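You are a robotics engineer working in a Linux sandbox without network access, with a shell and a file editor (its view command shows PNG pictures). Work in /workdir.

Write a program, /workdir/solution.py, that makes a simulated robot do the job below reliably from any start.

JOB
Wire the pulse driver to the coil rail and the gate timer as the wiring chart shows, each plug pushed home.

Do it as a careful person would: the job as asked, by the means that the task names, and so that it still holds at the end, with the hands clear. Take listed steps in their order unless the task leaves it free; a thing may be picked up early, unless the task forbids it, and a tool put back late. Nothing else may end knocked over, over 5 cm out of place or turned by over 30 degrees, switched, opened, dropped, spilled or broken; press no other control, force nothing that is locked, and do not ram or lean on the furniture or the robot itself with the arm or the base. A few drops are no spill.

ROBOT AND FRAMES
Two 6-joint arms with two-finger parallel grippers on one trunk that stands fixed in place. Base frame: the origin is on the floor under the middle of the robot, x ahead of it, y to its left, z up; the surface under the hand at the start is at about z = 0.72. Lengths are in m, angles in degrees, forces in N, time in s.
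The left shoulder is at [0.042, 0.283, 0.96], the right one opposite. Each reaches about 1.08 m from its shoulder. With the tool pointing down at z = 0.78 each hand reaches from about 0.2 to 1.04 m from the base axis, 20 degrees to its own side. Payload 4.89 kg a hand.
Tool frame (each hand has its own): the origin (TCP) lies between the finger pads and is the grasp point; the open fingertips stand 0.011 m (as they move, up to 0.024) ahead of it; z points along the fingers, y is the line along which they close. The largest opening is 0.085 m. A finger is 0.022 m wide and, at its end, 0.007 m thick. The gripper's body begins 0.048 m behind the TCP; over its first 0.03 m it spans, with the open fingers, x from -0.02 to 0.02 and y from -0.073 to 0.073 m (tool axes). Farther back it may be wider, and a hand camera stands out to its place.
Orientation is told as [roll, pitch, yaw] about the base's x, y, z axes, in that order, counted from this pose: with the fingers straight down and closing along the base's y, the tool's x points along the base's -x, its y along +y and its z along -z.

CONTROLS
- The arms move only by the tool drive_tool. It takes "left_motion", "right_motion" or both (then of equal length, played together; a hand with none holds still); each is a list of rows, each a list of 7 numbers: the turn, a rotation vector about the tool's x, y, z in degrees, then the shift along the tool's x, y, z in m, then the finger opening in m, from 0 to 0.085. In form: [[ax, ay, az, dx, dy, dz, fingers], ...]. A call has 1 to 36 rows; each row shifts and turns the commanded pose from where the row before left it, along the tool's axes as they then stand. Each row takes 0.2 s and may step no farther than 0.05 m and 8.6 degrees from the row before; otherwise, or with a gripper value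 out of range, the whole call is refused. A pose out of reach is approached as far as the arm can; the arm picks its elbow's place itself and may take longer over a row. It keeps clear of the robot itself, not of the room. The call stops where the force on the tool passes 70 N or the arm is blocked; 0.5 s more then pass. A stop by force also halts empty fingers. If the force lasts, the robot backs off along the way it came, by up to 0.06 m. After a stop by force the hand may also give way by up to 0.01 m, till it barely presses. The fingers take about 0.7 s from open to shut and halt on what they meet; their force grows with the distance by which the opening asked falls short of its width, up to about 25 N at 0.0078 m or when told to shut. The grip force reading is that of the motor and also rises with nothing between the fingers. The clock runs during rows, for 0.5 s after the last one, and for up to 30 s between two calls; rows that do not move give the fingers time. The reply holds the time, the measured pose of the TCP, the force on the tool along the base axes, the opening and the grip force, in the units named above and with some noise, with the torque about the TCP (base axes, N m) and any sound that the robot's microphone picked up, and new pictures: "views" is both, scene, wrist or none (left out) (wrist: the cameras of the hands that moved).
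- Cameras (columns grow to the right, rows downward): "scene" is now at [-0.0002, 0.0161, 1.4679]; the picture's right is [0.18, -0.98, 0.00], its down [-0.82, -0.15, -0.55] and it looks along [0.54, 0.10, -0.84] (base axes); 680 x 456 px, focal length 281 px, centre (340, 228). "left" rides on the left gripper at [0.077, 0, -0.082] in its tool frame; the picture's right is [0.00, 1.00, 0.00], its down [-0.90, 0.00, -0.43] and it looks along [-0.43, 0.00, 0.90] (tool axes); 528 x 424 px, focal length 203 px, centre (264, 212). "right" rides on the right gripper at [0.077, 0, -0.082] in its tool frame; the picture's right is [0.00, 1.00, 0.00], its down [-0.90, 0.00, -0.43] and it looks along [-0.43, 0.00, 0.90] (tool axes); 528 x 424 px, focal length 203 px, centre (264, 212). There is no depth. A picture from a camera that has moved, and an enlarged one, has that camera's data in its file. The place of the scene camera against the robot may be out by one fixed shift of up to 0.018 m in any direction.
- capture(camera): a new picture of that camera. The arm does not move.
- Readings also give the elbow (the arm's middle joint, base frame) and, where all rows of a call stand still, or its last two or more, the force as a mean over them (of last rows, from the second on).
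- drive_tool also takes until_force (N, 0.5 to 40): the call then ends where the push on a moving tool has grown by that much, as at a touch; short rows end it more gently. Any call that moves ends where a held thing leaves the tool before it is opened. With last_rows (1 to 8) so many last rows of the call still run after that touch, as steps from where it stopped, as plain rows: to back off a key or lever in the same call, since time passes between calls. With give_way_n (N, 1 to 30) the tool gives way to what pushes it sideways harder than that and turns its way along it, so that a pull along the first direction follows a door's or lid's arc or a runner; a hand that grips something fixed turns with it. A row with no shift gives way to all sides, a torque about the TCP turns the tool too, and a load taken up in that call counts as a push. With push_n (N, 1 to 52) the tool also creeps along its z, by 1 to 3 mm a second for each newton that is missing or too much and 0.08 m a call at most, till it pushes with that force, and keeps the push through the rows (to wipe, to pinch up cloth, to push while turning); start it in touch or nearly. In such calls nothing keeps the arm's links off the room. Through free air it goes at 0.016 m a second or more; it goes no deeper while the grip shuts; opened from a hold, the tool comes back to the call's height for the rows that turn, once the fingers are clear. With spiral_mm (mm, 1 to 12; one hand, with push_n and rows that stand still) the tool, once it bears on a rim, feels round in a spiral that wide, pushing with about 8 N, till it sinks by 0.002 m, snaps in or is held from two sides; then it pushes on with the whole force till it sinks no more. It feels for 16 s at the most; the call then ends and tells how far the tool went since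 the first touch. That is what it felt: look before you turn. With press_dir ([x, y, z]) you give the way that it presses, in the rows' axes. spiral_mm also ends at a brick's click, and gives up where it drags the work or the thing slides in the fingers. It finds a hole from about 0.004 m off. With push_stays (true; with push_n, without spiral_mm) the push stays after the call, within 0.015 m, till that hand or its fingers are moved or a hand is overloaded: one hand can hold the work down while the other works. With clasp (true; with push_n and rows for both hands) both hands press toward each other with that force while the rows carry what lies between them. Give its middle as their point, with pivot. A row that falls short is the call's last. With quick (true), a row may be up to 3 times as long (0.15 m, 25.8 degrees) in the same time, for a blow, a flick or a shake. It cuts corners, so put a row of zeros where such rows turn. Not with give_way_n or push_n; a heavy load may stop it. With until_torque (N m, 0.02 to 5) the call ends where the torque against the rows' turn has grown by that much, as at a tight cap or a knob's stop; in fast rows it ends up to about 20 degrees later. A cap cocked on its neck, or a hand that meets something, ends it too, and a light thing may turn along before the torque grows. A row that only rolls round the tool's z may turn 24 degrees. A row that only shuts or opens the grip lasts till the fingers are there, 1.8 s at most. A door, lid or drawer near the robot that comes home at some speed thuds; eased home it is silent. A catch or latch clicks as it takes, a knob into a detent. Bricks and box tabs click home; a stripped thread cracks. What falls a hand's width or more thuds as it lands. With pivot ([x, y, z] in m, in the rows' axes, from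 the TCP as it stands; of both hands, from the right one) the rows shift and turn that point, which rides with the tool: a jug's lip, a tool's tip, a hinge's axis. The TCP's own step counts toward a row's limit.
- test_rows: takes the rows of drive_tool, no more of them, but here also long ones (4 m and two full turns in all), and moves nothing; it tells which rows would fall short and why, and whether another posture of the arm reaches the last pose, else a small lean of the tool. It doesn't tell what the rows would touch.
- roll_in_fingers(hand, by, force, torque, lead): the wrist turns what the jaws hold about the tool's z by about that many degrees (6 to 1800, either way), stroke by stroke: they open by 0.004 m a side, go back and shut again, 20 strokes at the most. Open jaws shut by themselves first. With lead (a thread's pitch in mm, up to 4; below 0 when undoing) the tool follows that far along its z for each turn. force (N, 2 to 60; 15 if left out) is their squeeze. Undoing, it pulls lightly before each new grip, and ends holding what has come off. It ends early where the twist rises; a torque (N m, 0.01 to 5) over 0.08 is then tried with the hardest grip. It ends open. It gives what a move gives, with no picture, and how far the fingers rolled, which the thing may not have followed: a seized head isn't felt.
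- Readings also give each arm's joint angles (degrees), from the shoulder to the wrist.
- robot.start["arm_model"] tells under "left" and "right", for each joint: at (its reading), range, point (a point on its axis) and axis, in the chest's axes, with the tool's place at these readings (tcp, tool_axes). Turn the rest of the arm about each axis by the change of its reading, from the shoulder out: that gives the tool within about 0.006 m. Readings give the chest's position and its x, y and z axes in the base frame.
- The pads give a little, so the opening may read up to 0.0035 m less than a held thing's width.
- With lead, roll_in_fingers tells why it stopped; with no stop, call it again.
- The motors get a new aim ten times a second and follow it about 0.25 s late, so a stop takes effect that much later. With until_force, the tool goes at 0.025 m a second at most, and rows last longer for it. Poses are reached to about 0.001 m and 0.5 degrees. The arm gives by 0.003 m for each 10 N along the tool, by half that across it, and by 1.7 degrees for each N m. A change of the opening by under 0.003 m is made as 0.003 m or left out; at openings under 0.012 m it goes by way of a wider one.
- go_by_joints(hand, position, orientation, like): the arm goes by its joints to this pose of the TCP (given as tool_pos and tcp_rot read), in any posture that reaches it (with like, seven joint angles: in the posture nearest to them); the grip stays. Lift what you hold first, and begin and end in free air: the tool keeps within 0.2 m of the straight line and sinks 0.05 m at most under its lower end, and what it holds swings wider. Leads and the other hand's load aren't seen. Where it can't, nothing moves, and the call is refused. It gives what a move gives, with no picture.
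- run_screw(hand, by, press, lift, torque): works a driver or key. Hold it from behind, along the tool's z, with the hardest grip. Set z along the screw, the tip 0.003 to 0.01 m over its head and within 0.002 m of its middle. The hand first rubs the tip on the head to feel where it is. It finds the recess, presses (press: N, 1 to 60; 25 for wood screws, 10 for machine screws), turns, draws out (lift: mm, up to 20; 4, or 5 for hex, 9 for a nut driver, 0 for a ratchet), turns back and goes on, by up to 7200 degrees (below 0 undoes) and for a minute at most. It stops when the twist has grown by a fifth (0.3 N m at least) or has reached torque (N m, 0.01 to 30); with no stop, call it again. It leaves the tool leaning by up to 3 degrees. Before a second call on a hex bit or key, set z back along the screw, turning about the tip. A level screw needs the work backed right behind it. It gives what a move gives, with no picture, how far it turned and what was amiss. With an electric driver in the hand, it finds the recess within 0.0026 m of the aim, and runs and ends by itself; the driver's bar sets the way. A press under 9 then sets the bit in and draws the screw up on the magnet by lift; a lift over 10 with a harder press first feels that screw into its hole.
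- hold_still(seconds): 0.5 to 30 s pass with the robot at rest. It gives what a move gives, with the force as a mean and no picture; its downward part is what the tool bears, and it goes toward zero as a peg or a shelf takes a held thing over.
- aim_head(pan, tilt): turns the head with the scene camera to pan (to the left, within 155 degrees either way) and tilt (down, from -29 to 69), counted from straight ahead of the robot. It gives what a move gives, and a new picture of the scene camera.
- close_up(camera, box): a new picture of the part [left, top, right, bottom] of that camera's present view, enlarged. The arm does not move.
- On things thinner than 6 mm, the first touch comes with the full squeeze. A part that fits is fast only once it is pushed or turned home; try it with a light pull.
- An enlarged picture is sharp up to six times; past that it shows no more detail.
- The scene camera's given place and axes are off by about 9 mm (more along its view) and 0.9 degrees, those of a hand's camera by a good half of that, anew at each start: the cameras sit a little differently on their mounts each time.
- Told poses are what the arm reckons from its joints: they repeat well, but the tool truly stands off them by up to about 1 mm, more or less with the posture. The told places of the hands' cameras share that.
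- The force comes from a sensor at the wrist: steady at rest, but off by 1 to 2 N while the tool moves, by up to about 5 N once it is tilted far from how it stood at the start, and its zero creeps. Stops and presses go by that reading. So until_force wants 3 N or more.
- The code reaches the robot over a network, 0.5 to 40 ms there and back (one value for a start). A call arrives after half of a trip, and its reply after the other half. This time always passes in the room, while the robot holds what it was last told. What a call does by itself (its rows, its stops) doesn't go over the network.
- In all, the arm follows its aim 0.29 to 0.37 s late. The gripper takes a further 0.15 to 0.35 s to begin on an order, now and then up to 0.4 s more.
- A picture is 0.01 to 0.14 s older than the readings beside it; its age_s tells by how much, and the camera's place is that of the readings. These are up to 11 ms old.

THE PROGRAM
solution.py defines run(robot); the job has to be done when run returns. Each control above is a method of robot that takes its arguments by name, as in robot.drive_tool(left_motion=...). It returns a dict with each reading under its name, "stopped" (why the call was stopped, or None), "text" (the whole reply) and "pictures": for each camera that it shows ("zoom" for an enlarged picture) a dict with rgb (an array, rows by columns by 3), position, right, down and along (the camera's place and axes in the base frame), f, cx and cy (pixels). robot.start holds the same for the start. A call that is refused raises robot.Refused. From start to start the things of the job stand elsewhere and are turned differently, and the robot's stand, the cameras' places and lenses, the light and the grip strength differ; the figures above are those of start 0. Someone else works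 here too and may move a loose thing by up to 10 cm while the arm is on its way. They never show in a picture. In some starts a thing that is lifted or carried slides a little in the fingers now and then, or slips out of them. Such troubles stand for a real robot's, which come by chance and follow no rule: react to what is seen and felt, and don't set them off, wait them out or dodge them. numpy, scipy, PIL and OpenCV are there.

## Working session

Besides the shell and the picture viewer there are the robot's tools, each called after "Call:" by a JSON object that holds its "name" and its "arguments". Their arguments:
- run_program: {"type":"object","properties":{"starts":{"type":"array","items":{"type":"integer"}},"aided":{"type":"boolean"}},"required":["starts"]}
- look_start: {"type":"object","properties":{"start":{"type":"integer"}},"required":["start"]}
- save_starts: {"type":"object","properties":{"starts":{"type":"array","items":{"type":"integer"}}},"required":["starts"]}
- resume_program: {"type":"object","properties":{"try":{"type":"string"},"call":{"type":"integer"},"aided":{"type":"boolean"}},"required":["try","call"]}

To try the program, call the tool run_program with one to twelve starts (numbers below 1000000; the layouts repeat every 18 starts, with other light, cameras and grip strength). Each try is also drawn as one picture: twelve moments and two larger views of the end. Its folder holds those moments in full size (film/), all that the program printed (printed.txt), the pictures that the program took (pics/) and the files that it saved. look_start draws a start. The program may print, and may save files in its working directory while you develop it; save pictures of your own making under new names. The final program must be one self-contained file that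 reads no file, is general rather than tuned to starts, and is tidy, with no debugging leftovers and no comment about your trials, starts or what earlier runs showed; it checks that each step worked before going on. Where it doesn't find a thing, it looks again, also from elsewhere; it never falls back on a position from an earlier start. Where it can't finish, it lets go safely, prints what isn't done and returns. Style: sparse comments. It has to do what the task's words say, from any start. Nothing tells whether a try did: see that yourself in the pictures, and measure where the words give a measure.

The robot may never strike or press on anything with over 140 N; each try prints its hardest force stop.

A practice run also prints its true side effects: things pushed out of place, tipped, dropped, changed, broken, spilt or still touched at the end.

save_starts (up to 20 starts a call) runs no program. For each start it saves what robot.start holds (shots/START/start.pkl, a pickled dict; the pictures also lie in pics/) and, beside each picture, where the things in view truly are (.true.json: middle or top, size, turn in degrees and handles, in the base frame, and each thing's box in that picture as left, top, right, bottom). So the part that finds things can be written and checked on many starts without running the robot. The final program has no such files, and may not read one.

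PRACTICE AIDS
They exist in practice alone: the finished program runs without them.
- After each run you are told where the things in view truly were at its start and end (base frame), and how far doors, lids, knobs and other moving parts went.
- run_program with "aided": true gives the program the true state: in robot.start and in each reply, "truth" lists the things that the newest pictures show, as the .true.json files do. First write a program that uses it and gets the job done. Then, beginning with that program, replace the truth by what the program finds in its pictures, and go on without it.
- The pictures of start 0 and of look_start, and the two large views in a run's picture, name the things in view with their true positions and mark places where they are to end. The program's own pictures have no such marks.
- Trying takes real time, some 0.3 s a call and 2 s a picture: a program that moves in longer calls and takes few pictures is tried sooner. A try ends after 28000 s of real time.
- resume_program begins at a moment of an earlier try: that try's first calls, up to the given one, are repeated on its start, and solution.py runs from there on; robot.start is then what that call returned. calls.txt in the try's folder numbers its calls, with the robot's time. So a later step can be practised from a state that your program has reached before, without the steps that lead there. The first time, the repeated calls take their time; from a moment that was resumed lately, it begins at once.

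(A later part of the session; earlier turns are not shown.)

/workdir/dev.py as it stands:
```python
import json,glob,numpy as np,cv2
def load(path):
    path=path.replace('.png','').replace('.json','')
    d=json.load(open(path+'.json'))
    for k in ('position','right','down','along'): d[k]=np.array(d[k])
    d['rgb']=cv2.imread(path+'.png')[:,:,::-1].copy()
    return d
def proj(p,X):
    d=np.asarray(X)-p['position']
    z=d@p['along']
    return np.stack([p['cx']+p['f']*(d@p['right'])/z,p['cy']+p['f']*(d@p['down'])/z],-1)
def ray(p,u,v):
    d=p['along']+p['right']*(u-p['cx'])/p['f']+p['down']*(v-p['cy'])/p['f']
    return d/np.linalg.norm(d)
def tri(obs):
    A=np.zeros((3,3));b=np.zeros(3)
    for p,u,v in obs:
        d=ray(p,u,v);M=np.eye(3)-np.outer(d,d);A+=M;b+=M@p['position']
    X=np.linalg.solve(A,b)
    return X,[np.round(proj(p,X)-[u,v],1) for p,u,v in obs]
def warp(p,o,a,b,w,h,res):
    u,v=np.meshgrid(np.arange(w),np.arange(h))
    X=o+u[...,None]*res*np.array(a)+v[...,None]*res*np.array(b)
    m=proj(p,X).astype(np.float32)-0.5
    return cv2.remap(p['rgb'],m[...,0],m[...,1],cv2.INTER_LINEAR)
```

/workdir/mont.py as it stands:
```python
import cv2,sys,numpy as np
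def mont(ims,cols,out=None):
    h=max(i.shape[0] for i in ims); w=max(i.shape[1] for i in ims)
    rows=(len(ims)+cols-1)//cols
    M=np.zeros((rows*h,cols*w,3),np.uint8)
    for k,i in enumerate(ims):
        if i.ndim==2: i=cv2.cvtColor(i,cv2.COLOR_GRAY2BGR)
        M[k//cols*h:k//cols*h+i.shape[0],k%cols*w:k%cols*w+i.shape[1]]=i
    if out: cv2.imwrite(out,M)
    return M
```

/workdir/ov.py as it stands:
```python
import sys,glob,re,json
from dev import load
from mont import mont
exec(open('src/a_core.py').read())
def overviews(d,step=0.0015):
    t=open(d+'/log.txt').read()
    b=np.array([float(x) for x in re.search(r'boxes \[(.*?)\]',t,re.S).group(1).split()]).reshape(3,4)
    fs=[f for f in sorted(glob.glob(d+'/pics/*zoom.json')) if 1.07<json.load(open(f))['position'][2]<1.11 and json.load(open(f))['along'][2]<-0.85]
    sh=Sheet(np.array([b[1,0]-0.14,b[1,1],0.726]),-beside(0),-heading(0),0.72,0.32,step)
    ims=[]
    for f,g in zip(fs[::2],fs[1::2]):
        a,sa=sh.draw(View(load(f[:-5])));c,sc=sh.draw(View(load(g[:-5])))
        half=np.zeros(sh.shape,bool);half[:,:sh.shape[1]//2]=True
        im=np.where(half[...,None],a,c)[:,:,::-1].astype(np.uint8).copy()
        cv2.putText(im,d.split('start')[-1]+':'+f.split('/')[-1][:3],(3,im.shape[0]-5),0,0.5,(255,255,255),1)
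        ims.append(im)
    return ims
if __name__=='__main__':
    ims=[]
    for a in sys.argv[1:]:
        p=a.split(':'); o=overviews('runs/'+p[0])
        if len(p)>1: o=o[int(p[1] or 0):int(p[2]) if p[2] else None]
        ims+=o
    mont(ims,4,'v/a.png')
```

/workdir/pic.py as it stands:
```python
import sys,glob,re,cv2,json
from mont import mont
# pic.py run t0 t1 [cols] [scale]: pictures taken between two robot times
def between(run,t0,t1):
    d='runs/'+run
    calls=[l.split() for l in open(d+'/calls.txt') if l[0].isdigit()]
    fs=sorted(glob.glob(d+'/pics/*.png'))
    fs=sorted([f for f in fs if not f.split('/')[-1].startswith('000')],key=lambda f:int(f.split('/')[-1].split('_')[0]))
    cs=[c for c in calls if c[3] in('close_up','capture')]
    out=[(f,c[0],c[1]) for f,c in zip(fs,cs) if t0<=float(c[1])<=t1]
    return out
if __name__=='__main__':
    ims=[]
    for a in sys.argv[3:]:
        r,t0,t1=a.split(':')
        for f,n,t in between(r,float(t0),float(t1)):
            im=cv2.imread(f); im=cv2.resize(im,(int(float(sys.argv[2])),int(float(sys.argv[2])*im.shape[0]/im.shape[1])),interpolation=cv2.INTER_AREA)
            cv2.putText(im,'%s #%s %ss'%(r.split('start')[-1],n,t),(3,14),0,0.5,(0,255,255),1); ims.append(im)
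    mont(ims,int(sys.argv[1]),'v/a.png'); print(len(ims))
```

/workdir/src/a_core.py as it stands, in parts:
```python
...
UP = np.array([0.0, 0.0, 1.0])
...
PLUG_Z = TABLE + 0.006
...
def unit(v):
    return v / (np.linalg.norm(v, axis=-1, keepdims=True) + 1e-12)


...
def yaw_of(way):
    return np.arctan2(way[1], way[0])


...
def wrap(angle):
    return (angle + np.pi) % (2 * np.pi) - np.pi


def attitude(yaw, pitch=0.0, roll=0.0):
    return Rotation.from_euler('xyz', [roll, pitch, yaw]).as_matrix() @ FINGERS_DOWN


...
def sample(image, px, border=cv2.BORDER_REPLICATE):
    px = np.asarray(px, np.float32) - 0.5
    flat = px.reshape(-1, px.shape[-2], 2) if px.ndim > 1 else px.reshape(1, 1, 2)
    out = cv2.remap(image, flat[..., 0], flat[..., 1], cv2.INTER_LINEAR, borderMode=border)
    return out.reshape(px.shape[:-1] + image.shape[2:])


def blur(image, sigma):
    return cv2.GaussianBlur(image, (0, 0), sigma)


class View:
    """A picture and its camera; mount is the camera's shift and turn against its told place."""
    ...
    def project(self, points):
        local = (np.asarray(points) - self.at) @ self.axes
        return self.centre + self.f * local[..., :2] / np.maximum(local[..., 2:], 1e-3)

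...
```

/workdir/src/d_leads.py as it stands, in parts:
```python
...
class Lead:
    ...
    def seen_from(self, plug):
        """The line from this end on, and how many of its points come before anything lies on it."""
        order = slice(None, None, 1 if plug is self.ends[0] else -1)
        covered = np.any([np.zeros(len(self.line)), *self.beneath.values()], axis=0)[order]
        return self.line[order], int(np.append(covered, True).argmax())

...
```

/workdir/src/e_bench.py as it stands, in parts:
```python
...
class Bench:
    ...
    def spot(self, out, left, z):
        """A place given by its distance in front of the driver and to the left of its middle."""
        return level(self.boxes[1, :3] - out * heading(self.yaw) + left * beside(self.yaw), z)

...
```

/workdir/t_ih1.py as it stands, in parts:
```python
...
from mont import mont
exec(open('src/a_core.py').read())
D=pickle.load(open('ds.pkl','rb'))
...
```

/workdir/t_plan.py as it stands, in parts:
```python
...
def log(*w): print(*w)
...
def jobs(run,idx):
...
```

```bash
cd /workdir && python3 pic.py 5 380 013_start5:385:505; python3 - <<'EOF'
import json,glob,numpy as np
for k in range(18):
    f=glob.glob(f'shots/{k}/**/*scene*.true.json',recursive=True)
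    t=json.load(open(f[0]))
    t=t if isinstance(t,list) else t.get('things',t)
    out=[]
    for o in t:
        if 'plug' in o['name']:
            p=o.get('middle'); r=min(np.hypot(p[0]-0.06,p[1]-s*0.42) for s in(1,-1))
            if r<0.33: out.append((o['name'],np.round(p[:2],3).tolist(),round(float(r),3)))
    if out: print(k,out)
EOF
```

```text
35Traceback (most recent call last):
  File "<stdin>", line 9, in <module>
  File "<stdin>", line 9, in <genexpr>
TypeError: 'NoneType' object is not subscriptable
```

View /workdir/v/a.png

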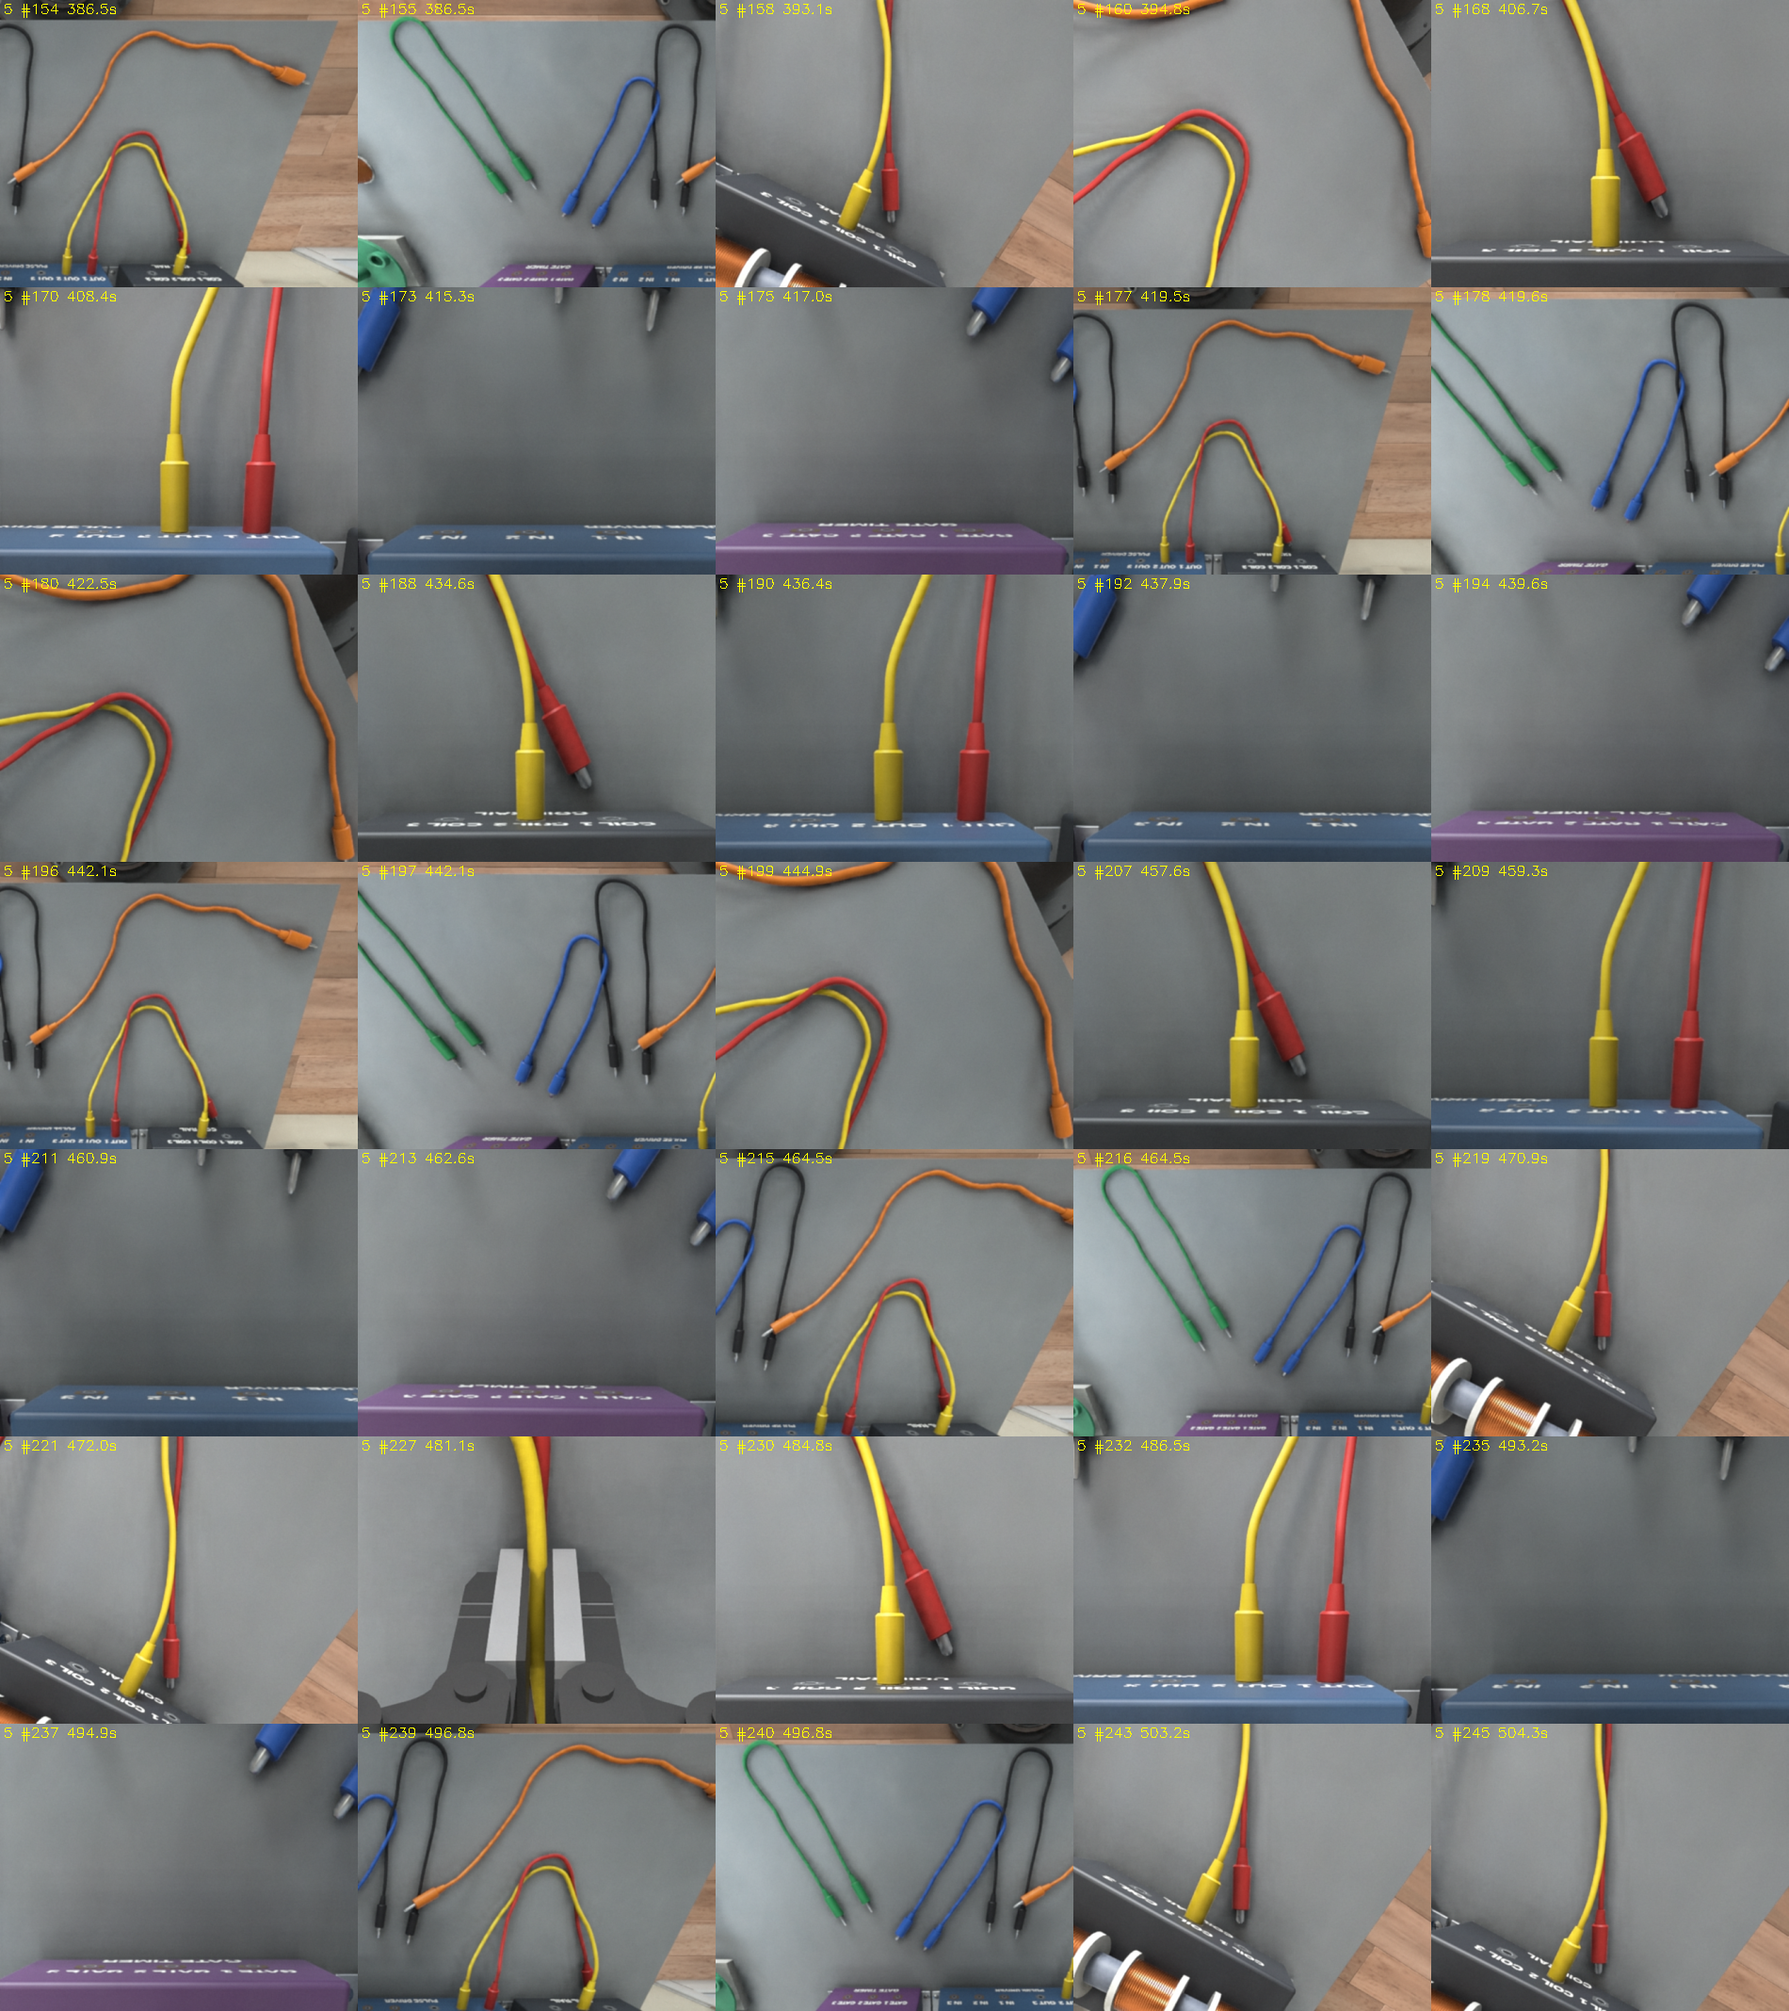

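```bash
cd /workdir && cat t_plan.py; python3 - <<'EOF'
import json,glob,numpy as np
for k in range(18):
    f=glob.glob(f'shots/{k}/**/*scene*.true.json',recursive=True)
    t=json.load(open(f[0]))
    t=t if isinstance(t,list) else t.get('things',t)
    if k==0: print([o for o in t if 'plug' in o['name']][0])
    out=[]
    for o in t:
        if 'plug' in o['name']:
            p=next(v for kk,v in o.items() if isinstance(v,list) and len(v)==3); r=min(np.hypot(p[0]-0.06,p[1]-s*0.42) for s in(1,-1))
            if r<0.34: out.append((o['name'],np.round(p[:2],3).tolist(),round(float(r),3)))
    if out: print(k,out)
EOF
```

```text
# offline planner on the overviews of a run:  t_plan.py run:i,j
import sys,glob,re,json,time,types
from dev import load
from mont import mont
src=''.join(open(f'src/{n}.py').read() for n in ('a_core','b_boxes','c_sockets','d_leads','e_bench','f_job'))
exec(src)
def log(*w): print(*w)
CH=['red','yellow','blue','red','yellow','blue','green','orange','black','green','orange','black']
BGR=dict(red=(0,0,255),orange=(0,140,255),yellow=(0,230,230),green=(0,200,0),blue=(255,80,0),black=(0,0,0))
def paint(g):
    im=np.full(g.sheet.shape+(3,),255.0)
    for c in COLOURS: im=im*(1-g.shares[c][...,None])+g.shares[c][...,None]*np.array(BGR[c])
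    im[~g.seen]=200
    return im.astype(np.uint8)
def jobs(run,idx):
    d='runs/'+run
    t=open(d+'/log.txt').read()
    b=np.array([float(x) for x in re.search(r'boxes \[(.*?)\]',t,re.S).group(1).split()]).reshape(3,4)
    fs=[f for f in sorted(glob.glob(d+'/pics/*zoom.json')) if 1.07<json.load(open(f))['position'][2]<1.11 and json.load(open(f))['along'][2]<-0.85]
    states=[];seated=set();last=None;laid=dict.fromkeys(COLOURS,0);col=None
    for l in t.split('\n'):
        if ' order ' in l or 'beneath' in l or l.startswith('under'): states.append((set(seated),dict(laid)))
        m=re.search(r' take (\w+)',l)
        if m: col=m[1]
        if ' ready ' in l or 'far end' in l: laid[col]=max(laid.values())+1
        m=re.search(r' ready (\w+ \d)',l)
        if m: last=NAMES.index(m[1])
        if 'snap' in l and last is not None: seated.add(last)
    for i in idx:
        if 2*i+1>=len(fs) or i>=len(states): continue
        j=Job.__new__(Job); j.boxes=b;j.chart=CH;j.seated,j.laid=states[i];j.setbacks=dict.fromkeys(COLOURS,0);j.hand='left'
        j.target=None;j.waiting=set();j.awkward=set()
        j.note=lambda *w:print(*w)
        sh=Sheet(j.spot(0.155,0,PLUG_Z),-beside(j.yaw),-heading(j.yaw),0.74,0.31,0.001)
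        vs=[View(load(f[:-5])) for f in fs[2*i:2*i+2]]
        j.front=j.table_front(vs)
        j.scene=Ground(vs,sh,j.on_table(sh.points()))
        j.overview=lambda left,j=j:j.scene
        yield j
if __name__=='__main__':
  ims=[]
  for a in sys.argv[1:]:
    p=a.split(':')
    for j in jobs(p[0],[int(x) for x in p[1].split(',')]):
        print('==',a); t0=time.time()
        g=j.scene;im=paint(g);sh=g.sheet
        j.take_stock(0)
        act,lead,*rest=j.next_step()
        P=lambda q:tuple(int(x) for x in sh.cell(q))
        if rest:
            plug,hand=rest[0][0]
            c,n,f,y=j.layout(lead,plug,hand)
            apex=(n+f)/2-0.125*heading(y-0.9*lead.side(plug))
            cv2.polylines(im,[np.array([P(n),P(apex),P(f)])],False,BGR[lead.colour],1); cv2.circle(im,P(n),8,(255,0,255),2); cv2.circle(im,P(plug.place),14,(255,0,255),2)
        print('   time %.1f'%(time.time()-t0))
        cv2.putText(im,a+' '+act.__name__+' '+lead.colour+' for '+str(j.target),(3,305),0,0.5,(0,0,0),1)
        for c,l in j.leads.items():
            cv2.polylines(im,[sh.cell(l.line).round().astype(np.int32)],False,(255,0,255),1)
            for k,pl in enumerate(l.ends):
                q=P(pl.place)
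                cv2.putText(im,'%s%d'%(c[0],pl.score*100),(q[0]-15,q[1]-25-10*k),0,0.4,(128,0,128),1)
        ims.append(im)
  mont(ims,3,'v/a.png')
{'name': 'red plug', 'centre': [0.574, 0.051, 0.726], 'size': [0.012, 0.012, 0.048], 'yaw': -90.0, 'tilt': 90, 'foot_top_z': [0.72, 0.732], 'box': [362, 197, 367, 208]}
7 [('blue plug', [0.371, -0.283], 0.34), ('green plug', [0.362, -0.377], 0.305), ('green plug', [0.341, -0.416], 0.281)]
14 [('blue plug', [0.37, -0.333], 0.322), ('green plug', [0.365, -0.372], 0.309), ('green plug', [0.377, -0.413], 0.317)]
```

```bash
cd /workdir && sed -i "s/if ' order ' in l or 'beneath' in l/if ' order ' in l or l.startswith('    beneath')/" t_plan.py && cat > t_v.py <<'EOF'
from t_plan import *
import t_plan,pickle
t_plan.log=lambda *w:None
res=[]
for d in sorted(glob.glob('runs/'+sys.argv[1])):
    L=open(d+'/log.txt').read().split('\n'); n=0; ev={}; far=None
    for l in L:
        if l.startswith('    beneath'): n+=1; far=None
        m=re.search(r' take (\w+) (\S+)',l)
        if m: col,behind=m[1],float(m[2])
        m=re.search(r'far end (\S+) (\S+)',l)
        if m: far=(float(m[1]),float(m[2]))
        m=re.search(r' laid (\S+) (\S+) (\S+)',l)
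        if m and far and not any(e[2]==tuple(map(float,m.groups())) and e[0]==col for e in ev.values()): ev[n]=(col,behind,tuple(map(float,m.groups())),far)
    for j,(col,behind,near,far) in zip(jobs(d[5:],list(ev)),ev.values()):
        lead=j.lead(j.scene,col)
        if not lead: continue
        N,F=j.spot(near[0],near[1],PLUG_Z),j.spot(*far,PLUG_Z)
        e=min(lead.ends,key=lambda p:np.linalg.norm(p.place-N)); o=[p for p in lead.ends if p is not e][0]
        u=unit(F-N); side=1 if near[1]>far[1] else -1
        w=np.cross(UP,u)*-side   # backwards
        T=lambda q:np.stack([(q-N)@u,(q-N)@w],-1)
        line=T(lead.seen_from(e)[0])
        res.append((behind,line,T(e.place),T(o.place)))
        print(d[5:],col,behind,side,np.round(T(e.place)*1000),np.round((T(o.place)-T(F))*1000),round(line[:,1].max()*1000),round(np.degrees(wrap(o.yaw-yaw_of(-w)))*-side),round(o.score,2))
pickle.dump(res,open('v.pkl','wb'))
im=np.full((500,900,3),255,np.uint8)
P=lambda q:(np.array([100,120])+q*2000).astype(np.int32)
for b,line,e,o in res:
    cv2.polylines(im,[P(line)],False,(0,0,255) if b>0.02 else (120,120,120),1); cv2.circle(im,tuple(map(int,P(o))),3,(255,0,0),-1)
cv2.polylines(im,[P(np.array([[0,0],[0.155,0.125],[0.31,0]]))],False,(0,180,0),2)
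cv2.imwrite('v/a.png',im)
EOF
python3 t_v.py '013*'
```

```text
013_start10 orange 0.005 1 [-0. -7.] [-28. -10.] 115 64 0.97
013_start10 orange 0.005 -1 [-5. -7.] [-55. -67.] 92 37 0.96
013_start10 green 0.005 1 [ 2. -8.] [-16.  -4.] 116 67 0.96
013_start3 red 0.005 -1 [-12.   2.] [-53.  11.] 147 61 0.97
013_start3 orange 0.005 -1 [-9.  8.] [-34.  11.] 130 64 0.98
013_start3 orange 0.005 1 [-11.  10.] [-64. -83.] 93 35 0.98
013_start3 black 0.005 1 [-11.   6.] [-32.  14.] 135 64 0.98
013_start3 blue 0.005 1 [281.  18.] [-300.  282.] 290 -139 0.0
013_start3 orange 0.005 1 [-11.   8.] [-33.  13.] 135 52 0.98
013_start3 orange 0.005 1 [ 6. -1.] [-25. -66.] 88 45 0.96
013_start3 blue 0.005 1 [-15.  12.] [27. 50.] 53 84 0.98
013_start4 orange 0.005 -1 [ 3. -5.] [-20.  -1.] 121 67 0.97
013_start4 black 0.005 1 [ 0. -8.] [-27.  -5.] 113 63 0.97
013_start4 green 0.038 1 [  2. -12.] [-17. -11.] 101 68 0.97
013_start5 red 0.005 -1 [-4. -7.] [-30.  -5.] 115 57 0.97
013_start5 orange 0.092 1 [ 27. -13.] [-61. -11.] 134 45 0.98
013_start5 orange 0.005 -1 [-5. -0.] [-37. -40.] 107 38 0.97
013_start5 orange 0.005 1 [-1.  2.] [11. 30.] 109 82 0.96
013_start5 orange 0.005 -1 [-1.  2.] [-57. -62.] 102 29 0.96
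013_start5 black 0.005 1 [ 1. -1.] [-19.  -0.] 120 59 0.83
013_start5 blue 0.005 1 [ 0. -0.] [-19.  11.] 130 66 0.97
013_start6 blue 0.005 -1 [ 3. -0.] [-28.  -5.] 120 60 0.96
013_start6 yellow 0.005 -1 [-2. -2.] [-33.   2.] 124 61 0.97
013_start6 black 0.005 1 [10. -0.] [-16.   5.] 118 67 0.95
013_start7 orange 0.005 1 [-3. -2.] [-36. -86.] 52 87 0.95
013_start7 red 0.005 1 [271.   4.] [-256.  308.] 317 -152 0.0
013_start7 red 0.005 1 [-11.  -4.] [-40.  32.] 131 68 0.97
013_start7 red 0.011 -1 [7. 3.] [-30. -24.] 116 60 0.97
013_start7 red 0.038 -1 [-2. -9.] [-17. -35.] 88 71 0.97
013_start7 orange 0.005 1 [-7. -6.] [-59. -13.] 117 73 0.97
013_start7 blue 0.005 -1 [ 6. -7.] [-37.  13.] 134 58 0.97
013_start7 blue 0.005 1 [-7. -3.] [-40.   5.] 123 72 0.96
013_start7 orange 0.005 -1 [6. 0.] [-71. -28.] 117 19 0.95
013_start7 blue 0.005 1 [ -7. -10.] [-46.  -0.] 133 73 0.97
013_start7 orange 0.038 1 [-7. -6.] [-32. -16.] 102 83 0.98
013_start7 black 0.038 -1 [ 6. -6.] [ -7. -20.] 98 66 0.96
013_start8 orange 0.005 1 [ 6. -1.] [9. 4.] 101 76 0.98
013_start8 orange 0.005 1 [  5. -10.] [13.  1.] 97 75 0.98
013_start8 red 0.005 1 [  4. -11.] [-31.  -1.] 114 63 0.97
013_start8 orange 0.005 1 [ 7. -1.] [-40.  12.] 132 60 0.98
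013_start8 black 0.005 1 [ 5. -3.] [-11.   8.] 116 72 0.97
013_start9 red 0.005 1 [-2. -4.] [-15.   9.] 111 72 0.97
013_start9 orange 0.005 -1 [-4.  8.] [-25.   8.] 140 67 0.98
013_start9 orange 0.005 1 [-4. -3.] [-54. -72.] 88 42 0.97
013_start9 green 0.005 1 [-5. -1.] [-26.   1.] 126 65 0.97
```

View /workdir/v/a.png

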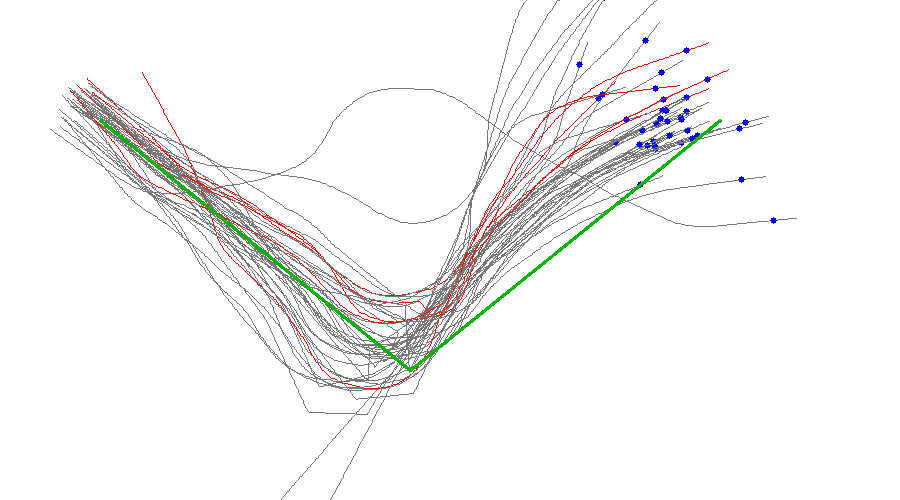

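```bash
cd /workdir && python3 ov.py 013_start3:5:14 013_start7:0:7
```

```text
(no output)
```

View /workdir/v/a.png

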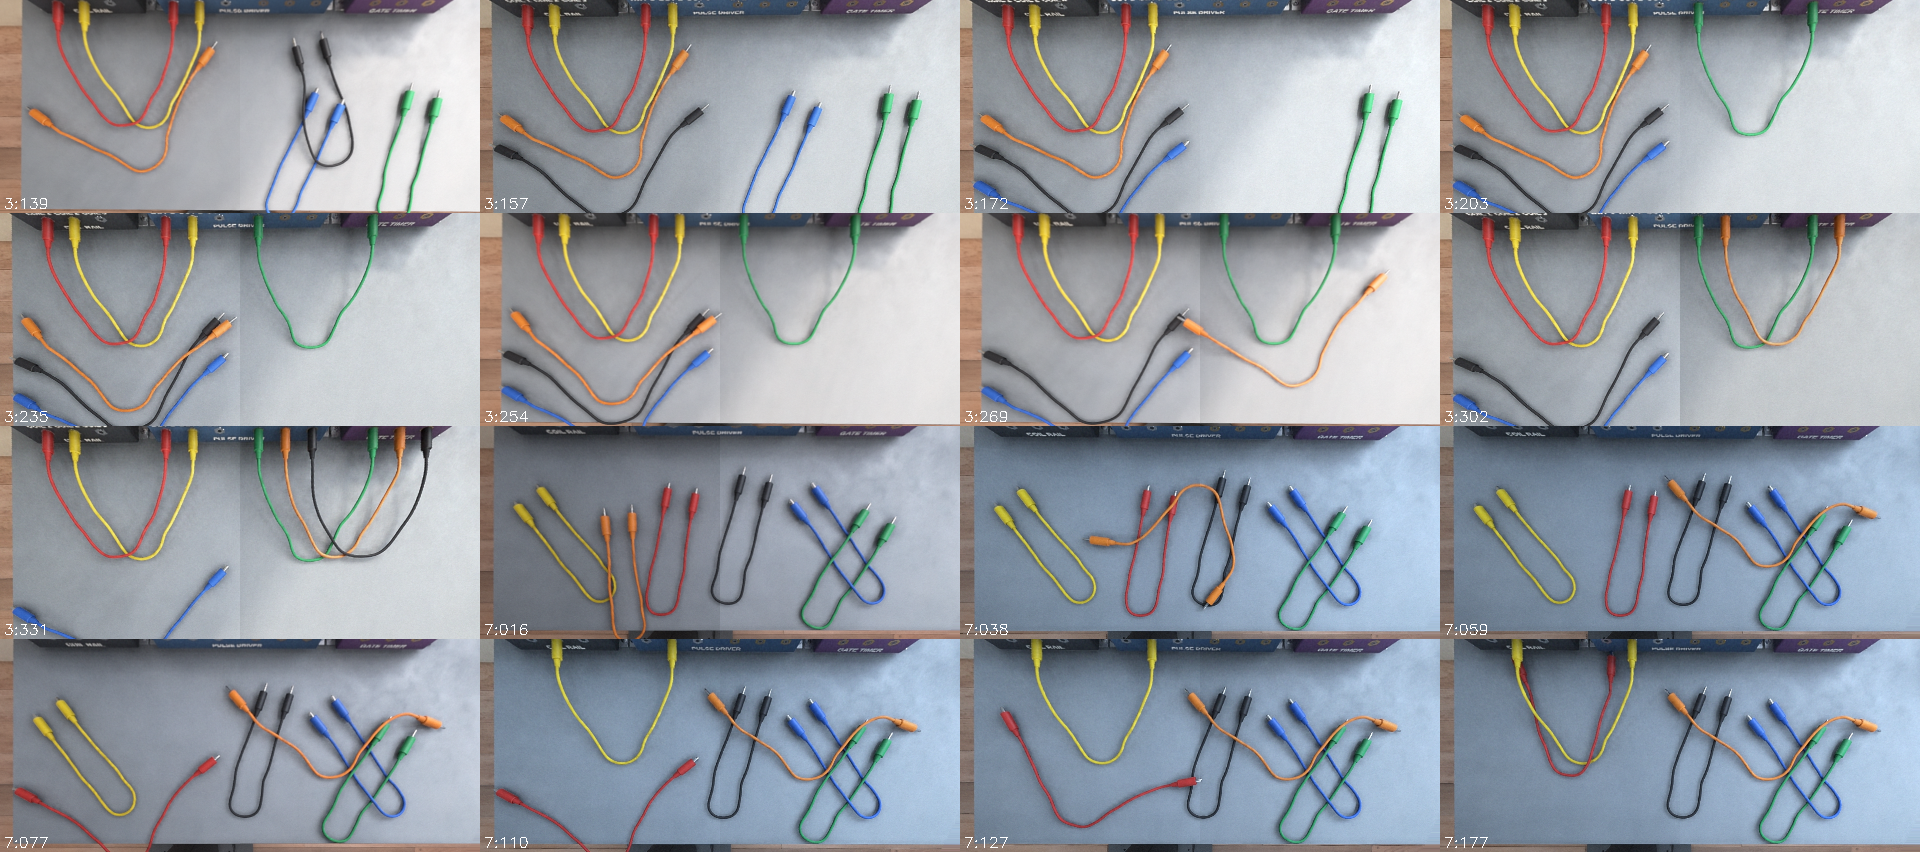

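```bash
cd /workdir && cat > src/d2_held.py <<'EOF'


def plug_edges():
    """The edges of a plug seen from behind and above, as lines of points (along, across, up), and their weights."""
    def rim(along, radius, first, last):
        angles = np.radians(np.linspace(first, last, 6))
        return np.column_stack([along + 0 * angles, radius * np.sin(angles), radius * np.cos(angles)])

    edges = np.array([rim(13.7, 5.6, 0, 25), rim(13.7, 5.6, 25, 50), rim(-12.9, 5.6, 0, 30), rim(-12.9, 5.6, 30, 60),
                      rim(-14, 4.7, 0, 50), np.linspace((-19, 3.8, 0), (-25.5, 2.9, 0), 6),
                      rim(-26, 2.8, 0, 60), rim(-26, 2.8, 90, 130)]) / 1000
    return np.concatenate([edges, edges * [1, -1, 1]]), np.tile([5, 5, 6, 6, 3, 5, 4, 4], 2) / 76


def fit_in_fingers(view, at, axes, expected, way):
    """A held plug's place in the tool's axes and the dip of its pin; one picture tells its shift along one way only."""
    edges, weights = plug_edges()
    along, across, up = np.moveaxis(edges, -1, 0)
    image, pose = np.log(view.rgb + 12), expected
    ways = np.array([[*way, 0], [0, 1, 0, 0], [0, 0, 0, 1]])
    for sigma, steps, counts in ((0.35, (0.0006, 0.0005, 0.035), (15, 2, 10)), (0.18, (0.0002, 0.0002, 0.01), (4, 2, 5))):
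        sigma *= view.f / 130
        slopes = [sigma / 8 * cv2.Sobel(blur(image, sigma), cv2.CV_32F, dx, 1 - dx) for dx in (1, 0)]
        poses = pose + np.array(list(itertools.product(*(s * np.arange(-n, n + 1) for s, n in zip(steps, counts))))) @ ways
        x, y, z, dip = poses.T[..., None, None]
        local = np.stack([x - along * np.cos(dip) - up * np.sin(dip), y + across, z + along * np.sin(dip) - up * np.cos(dip)], -1)
        px = view.project(at + local @ axes.T)
        middles, runs = (px[:, :, 1:] + px[:, :, :-1]) / 2, unit(np.diff(px, axis=2))
        change = sample(slopes[0], middles.reshape(len(px), -1, 2)).reshape(*runs.shape[:-1], 3) * runs[..., 1:]
        change -= sample(slopes[1], middles.reshape(len(px), -1, 2)).reshape(*runs.shape[:-1], 3) * runs[..., :1]
        strength = np.linalg.norm(change.mean(2), axis=-1)
        scores = strength / (strength + 0.08) @ weights - np.abs(poses - expected) @ [3, 0, 3, 0.15]
        pose = poses[scores.argmax()]
    return pose, scores.max()
EOF
cat > t_ih2.py <<'EOF'
import pickle,sys,time
from dev import load
from mont import mont
exec(open('src/a_core.py').read());exec(open('src/d2_held.py').read())
from multiprocessing import Pool
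cv2.setNumThreads(1)
D=[d for d in pickle.load(open('ds.pkl','rb')) if 'ready' in d and d['press']]
def get(d,k):
    e=d[k]; v=View(load(e['pic']),d['mount']); r=np.radians(e['rot'])
    return v,e['at'],attitude(r[2],r[1],r[0])
def one(d):
    exp=np.array([0.014-d['ahead'],0,d['below'],0])
    t=time.time()
    return exp,[fit_in_fingers(*get(d,k),exp,UP) for k in('shut','ready')],time.time()-t
def draw(d,k,pose):
    v,at,axes=get(d,k); s,_=plug_edges()
    x,y,z,dip=pose; along,side,up=np.moveaxis(s,-1,0)
    local=np.stack([x-(along*np.cos(dip)+up*np.sin(dip)),y+side,z+along*np.sin(dip)-up*np.cos(dip)],-1)
    px=v.project(at+local@axes.T).reshape(-1,2)
    im=(255*(v.rgb/255)**0.7).astype(np.uint8)[:,:,::-1].copy()
    for p in px[::2]: cv2.circle(im,(int(p[0]),int(p[1])),1,(255,0,255),-1)
    im=im[30:400,194:334].copy(); cv2.putText(im,'%.0f'%np.degrees(dip),(2,14),0,0.5,(0,255,255),1)
    return im
if __name__=='__main__':
    R=Pool(2).map(one,D); pickle.dump(R,open('ih.pkl','wb'))
    flat=[];ims=[];diff=[]
    for d,(exp,(a,b),t) in zip(D,R):
        f=lambda p:np.round(np.append((p[0]-exp)[1:3]*1000,np.degrees(p[0][3])),1).tolist()+[round(float(p[1]),2)]
        diff.append((a[0]-b[0])[2:]*[1000,57.3])
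        if abs(a[0][3]-b[0][3])>0.04 or np.abs(a[0]-b[0])[2]>0.0015 or (abs(a[0][2]-exp[2])>0.004):
            print(d['run'][5:],d['t'],d['colour'],f(a),f(b),d['press']); ims+=[draw(d,'shut',a[0]),draw(d,'ready',b[0])]
        elif abs(a[0][3])<0.05: flat.append(f(a)+f(b))
    flat=np.array(flat);print(len(flat),flat.mean(0).round(2),flat.std(0).round(2),flat.min(0),flat.max(0),t,np.std(diff,0),sep='\n')
    mont(ims,12,'v/a.png')
EOF
python3 t_ih2.py
```

```text
011_start10 278.1 orange [1.2, 0.2, 8.6, 0.66] [0.7, 0.2, 5.4, 0.69] [(6, True)]
011_start3 290.8 green [0.8, -0.4, 0.6, 0.55] [0.8, -0.4, -2.9, 0.61] [(-1, True)]
011_start3 435.8 black [0.3, -0.8, 1.4, 0.62] [1.0, 0.8, 0.0, 0.65] [(-14, False), (7, False)]
011_start4 80.1 yellow [-0.7, -0.2, 0.6, 0.65] [-0.8, -2.0, 0.6, 0.67] [(-1, True)]
011_start4 147.6 blue [-0.7, 0.4, 0.0, 0.56] [-0.8, 1.0, -3.4, 0.64] [(1, True)]
011_start7 473.4 black [-0.7, -9.2, 5.4, 0.5] [0.3, -9.4, 4.3, 0.52] [(0, True)]
011_start8 367.2 black [0.0, -0.4, 0.0, 0.73] [0.8, 1.2, -0.6, 0.69] [(2, True)]
013_start3 652.8 orange [0.8, -8.8, 2.0, 0.62] [0.5, -7.4, 0.9, 0.63] [(-13, False), (2, True)]
013_start5 326.4 red [-0.7, 0.0, 0.6, 0.51] [-0.2, -2.4, 6.0, 0.64] [(-2, False), (5, True)]
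013_start5 337.5 red [1.0, -5.2, -2.6, 0.67] [-0.5, -5.6, -3.2, 0.61] [(-7, False), (9, False)]
013_start5 834.4 blue [0.7, -1.8, 6.9, 0.58] [-0.7, -0.8, 3.4, 0.58] [(3, True)]
013_start8 482.5 green [0.7, -0.4, 0.6, 0.61] [0.8, -0.4, -2.0, 0.63] [(1, True)]
013_start9 320.0 red [0.0, -1.8, 6.0, 0.66] [0.5, 0.0, 4.9, 0.63] [(0, False), (6, True)]
013_start9 327.6 red [1.2, -1.4, -11.2, 0.52] [0.8, -2.2, -3.4, 0.65] [(1, True)]
132
[ 0.1  -0.13  0.35  0.63  0.06 -0.23  0.13  0.66]
[0.67 0.55 0.69 0.05 0.62 0.67 0.85 0.03]
[-1.4  -1.6  -2.    0.5  -1.   -2.   -2.6   0.58]
[1.4  2.   2.6  0.73 1.2  1.8  3.2  0.72]
0.15533137321472168
[0.63179505 1.04235651]
```

View /workdir/v/a.png

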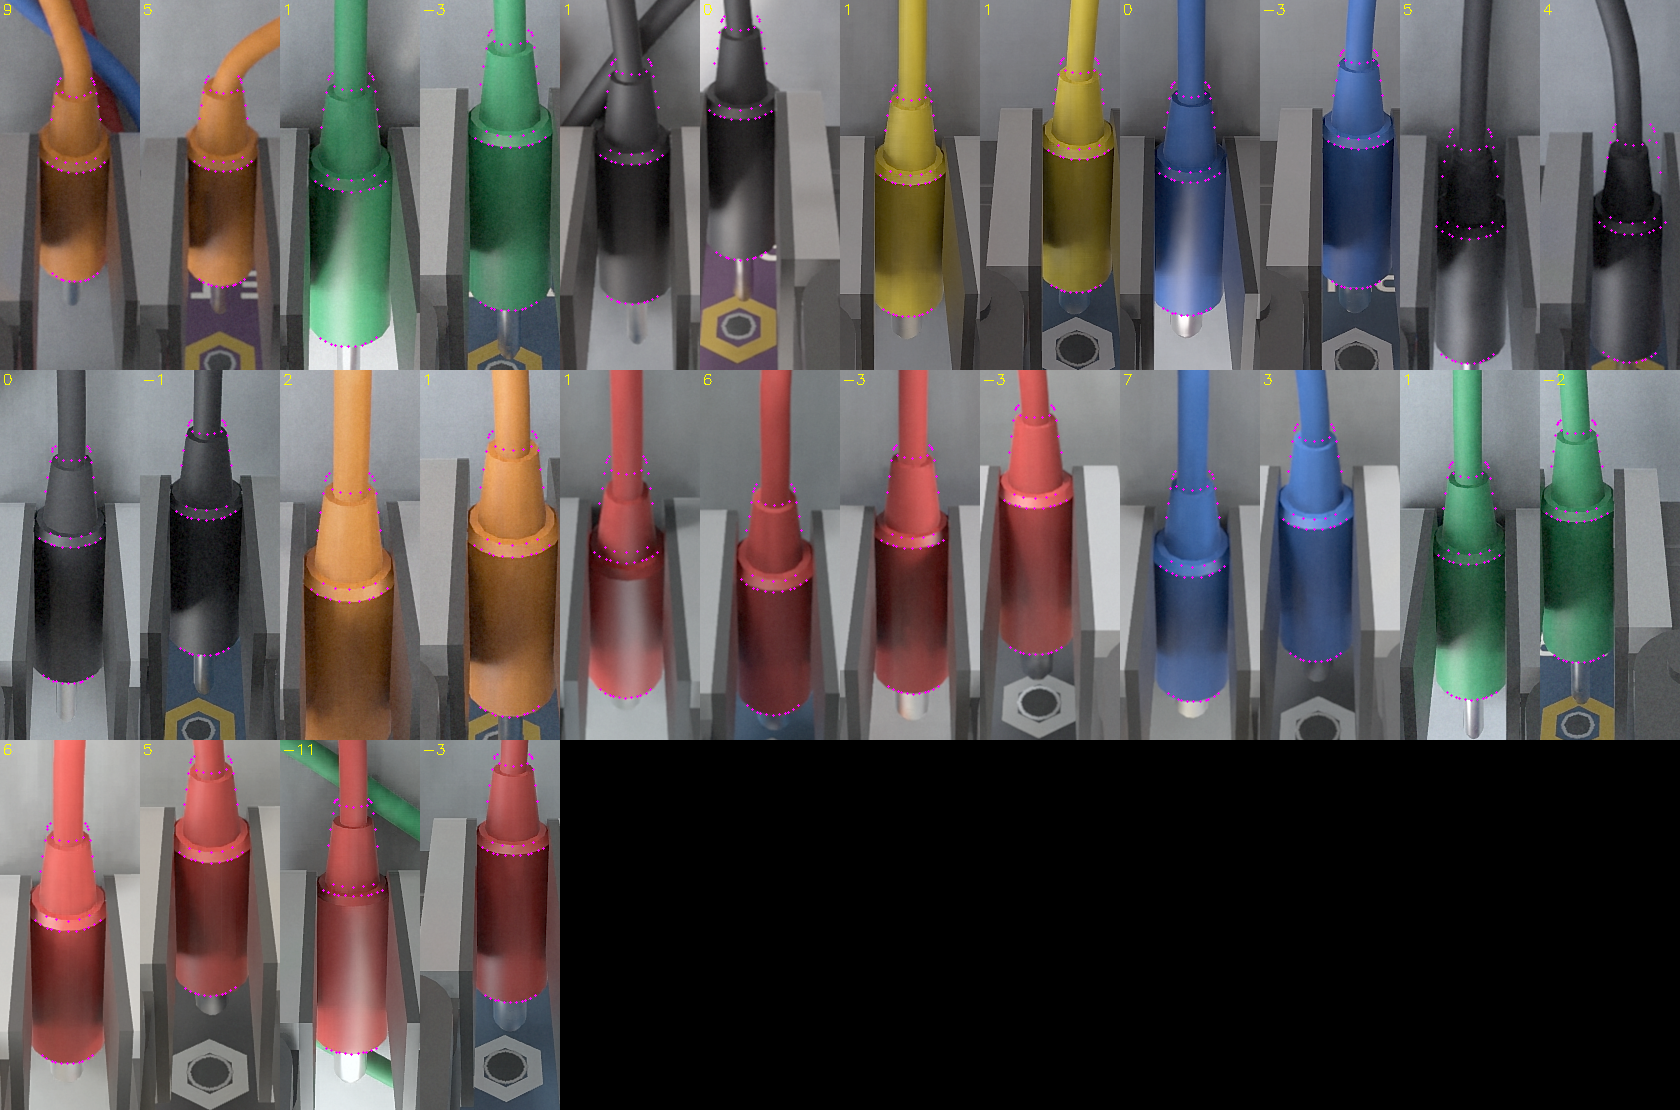

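```bash
cd /workdir && grep -A6 '^ 46[0-9].*take' runs/011_start7/log.txt | cut -c1-150; grep -A1 '^ 48.*ready' runs/011_start7/log.txt | cut -c1-150; cat > t_ih3.py <<'EOF'
from t_ih2 import *
R=pickle.load(open('ih.pkl','rb'))
# average picture of edge strength on the plug's top line and in the plane of its axis
items=[]
for d,(exp,(a,b),t) in zip(D,R):
    if abs(a[0][3])<0.025 and abs(b[0][3])<0.025 and abs(a[0][2]-exp[2])<0.001:
        v,at,axes=get(d,'shut'); im=np.log(v.rgb+12); s=0.12*v.f/130
        items.append((v,at,axes,a[0],[s/8*cv2.Sobel(blur(im,s),cv2.CV_32F,dx,1-dx) for dx in(1,0)]))
print(len(items))
def strength(edge):
    out=[]
    for v,at,axes,(x,y,z,dip),sl in items:
        e=np.array([edge,edge*[1,-1,1]])/1000; along,across,up=np.moveaxis(e,-1,0)
        local=np.stack([x-along*np.cos(dip)-up*np.sin(dip),y+across,z+along*np.sin(dip)-up*np.cos(dip)],-1)
        px=v.project(at+local@axes.T); m=(px[:,1:]+px[:,:-1])/2; r=unit(np.diff(px,axis=1))
        c=sample(sl[0],m)*r[...,1:]-sample(sl[1],m)*r[...,:1]
        s=np.linalg.norm(c.mean(1),axis=-1); out.append((s/(s+0.08)).mean())
    return np.mean(out)
def rim(along,radius,first,last):
    angles=np.radians(np.linspace(first,last,6))
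    return np.column_stack([along+0*angles,radius*np.sin(angles),radius*np.cos(angles)])
def scan(name,f,A,B):
    S=np.array([[strength(f(a,b)) for b in B] for a in A]); i,j=np.unravel_index(S.argmax(),S.shape)
    print(name,round(A[i],2),round(B[j],2),S.max().round(2),'| along A:',S.max(1).round(2))
ar=np.arange
scan('front',lambda a,r:rim(a,r,5,55),ar(13,15,0.2),ar(5,6.3,0.2))
scan('shoulder',lambda a,r:rim(a,r,0,60),ar(-15,-12,0.2),ar(4.4,6.3,0.2))
scan('base',lambda a,r:rim(a,r,0,70),ar(-15,-13,0.2),ar(3.6,4.7,0.2))
scan('flank',lambda a,b:np.linspace((-18,a,0),(-24,b,0),6),ar(3.2,4.4,0.1),ar(2.6,3.6,0.1))
scan('end',lambda a,r:rim(a,r,0,70),ar(-27,-24,0.2),ar(2.2,3.4,0.2))
scan('end low',lambda a,r:rim(a,r,90,135),ar(-27,-23,0.2),ar(2.2,3.4,0.2))
scan('body',lambda a,b:np.linspace((13,a,0),(-12,b,0),6),ar(5.1,6.2,0.1),ar(5.1,6.2,0.1))
scan('rear low',lambda a,r:rim(a,r,95,130),ar(-15,-12,0.2),ar(4.6,6.1,0.2))
EOF
python3 t_ih3.py
```

```text
 467.7 take black IN 3 0.005 False 0.083 -0.046 -19 0.8342 | l [0.4756, -0.2424, 0.8692] [-0.1, 0.3, -24.7] [0.1, 0.5, -0.2] 0.0239 0.0 None
 471.9 down 0.0009 | l [0.3972, -0.2031, 0.7439] [0.1, 0.1, -18.9] [0.7, 0.5, 1.3] 0.02 0.0 stopped in row 7 (left hand): the force on the tool change
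 473.4 shut | l [0.3968, -0.2041, 0.7447] [0.1, 0.1, -19.4] [0.8, 0.7, 0.4] 0.0124 27.6 None
    colour [13. 13. 16.] 263.9889 0.1319
    grip (-5, 0.005, 0.02, np.False_)
 491.5 take black GATE 3 0.005 False 0.119 -0.052 -22 0.8919 | r [0.4422, -0.2084, 0.8689] [-0.1, -0.3, 2.9] [-0.3, 0.1, 0.9] 0.0239 0.1 None
 495.7 down 0.0009 | r [0.3613, -0.21, 0.7439] [-0.1, -0.2, -21.8] [-0.4, 0.0, 2.0] 0.02 0.1 stopped in row 7 (right hand): the force on the tool chan
108
front 13.0 6.2 0.68 | along A: [0.68 0.67 0.66 0.66 0.66 0.66 0.65 0.64 0.61 0.51]
shoulder -13.0 5.8 0.72 | along A: [0.4  0.42 0.44 0.45 0.5  0.53 0.54 0.58 0.71 0.72 0.72 0.71 0.7  0.69
 0.69]
base -13.2 3.6 0.52 | along A: [0.33 0.39 0.42 0.44 0.44 0.49 0.5  0.51 0.5  0.52]
flank 3.7 3.0 0.62 | along A: [0.54 0.56 0.58 0.61 0.62 0.62 0.62 0.61 0.59 0.57 0.54 0.52 0.49]
end -24.4 3.0 0.53 | along A: [0.26 0.25 0.24 0.25 0.27 0.29 0.3  0.3  0.31 0.32 0.35 0.41 0.53 0.53
 0.52]
end low -24.2 3.0 0.71 | along A: [0.51 0.51 0.51 0.51 0.51 0.51 0.51 0.52 0.53 0.57 0.6  0.66 0.69 0.69
 0.71 0.68 0.66 0.62 0.57 0.54]
body 5.6 5.5 0.69 | along A: [0.67 0.68 0.69 0.69 0.69 0.69 0.69 0.68 0.68 0.67 0.66 0.65]
rear low -14.0 5.6 0.59 | along A: [0.59 0.59 0.59 0.58 0.59 0.59 0.58 0.57 0.55 0.52 0.49 0.46 0.47 0.48
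 0.5 ]
```

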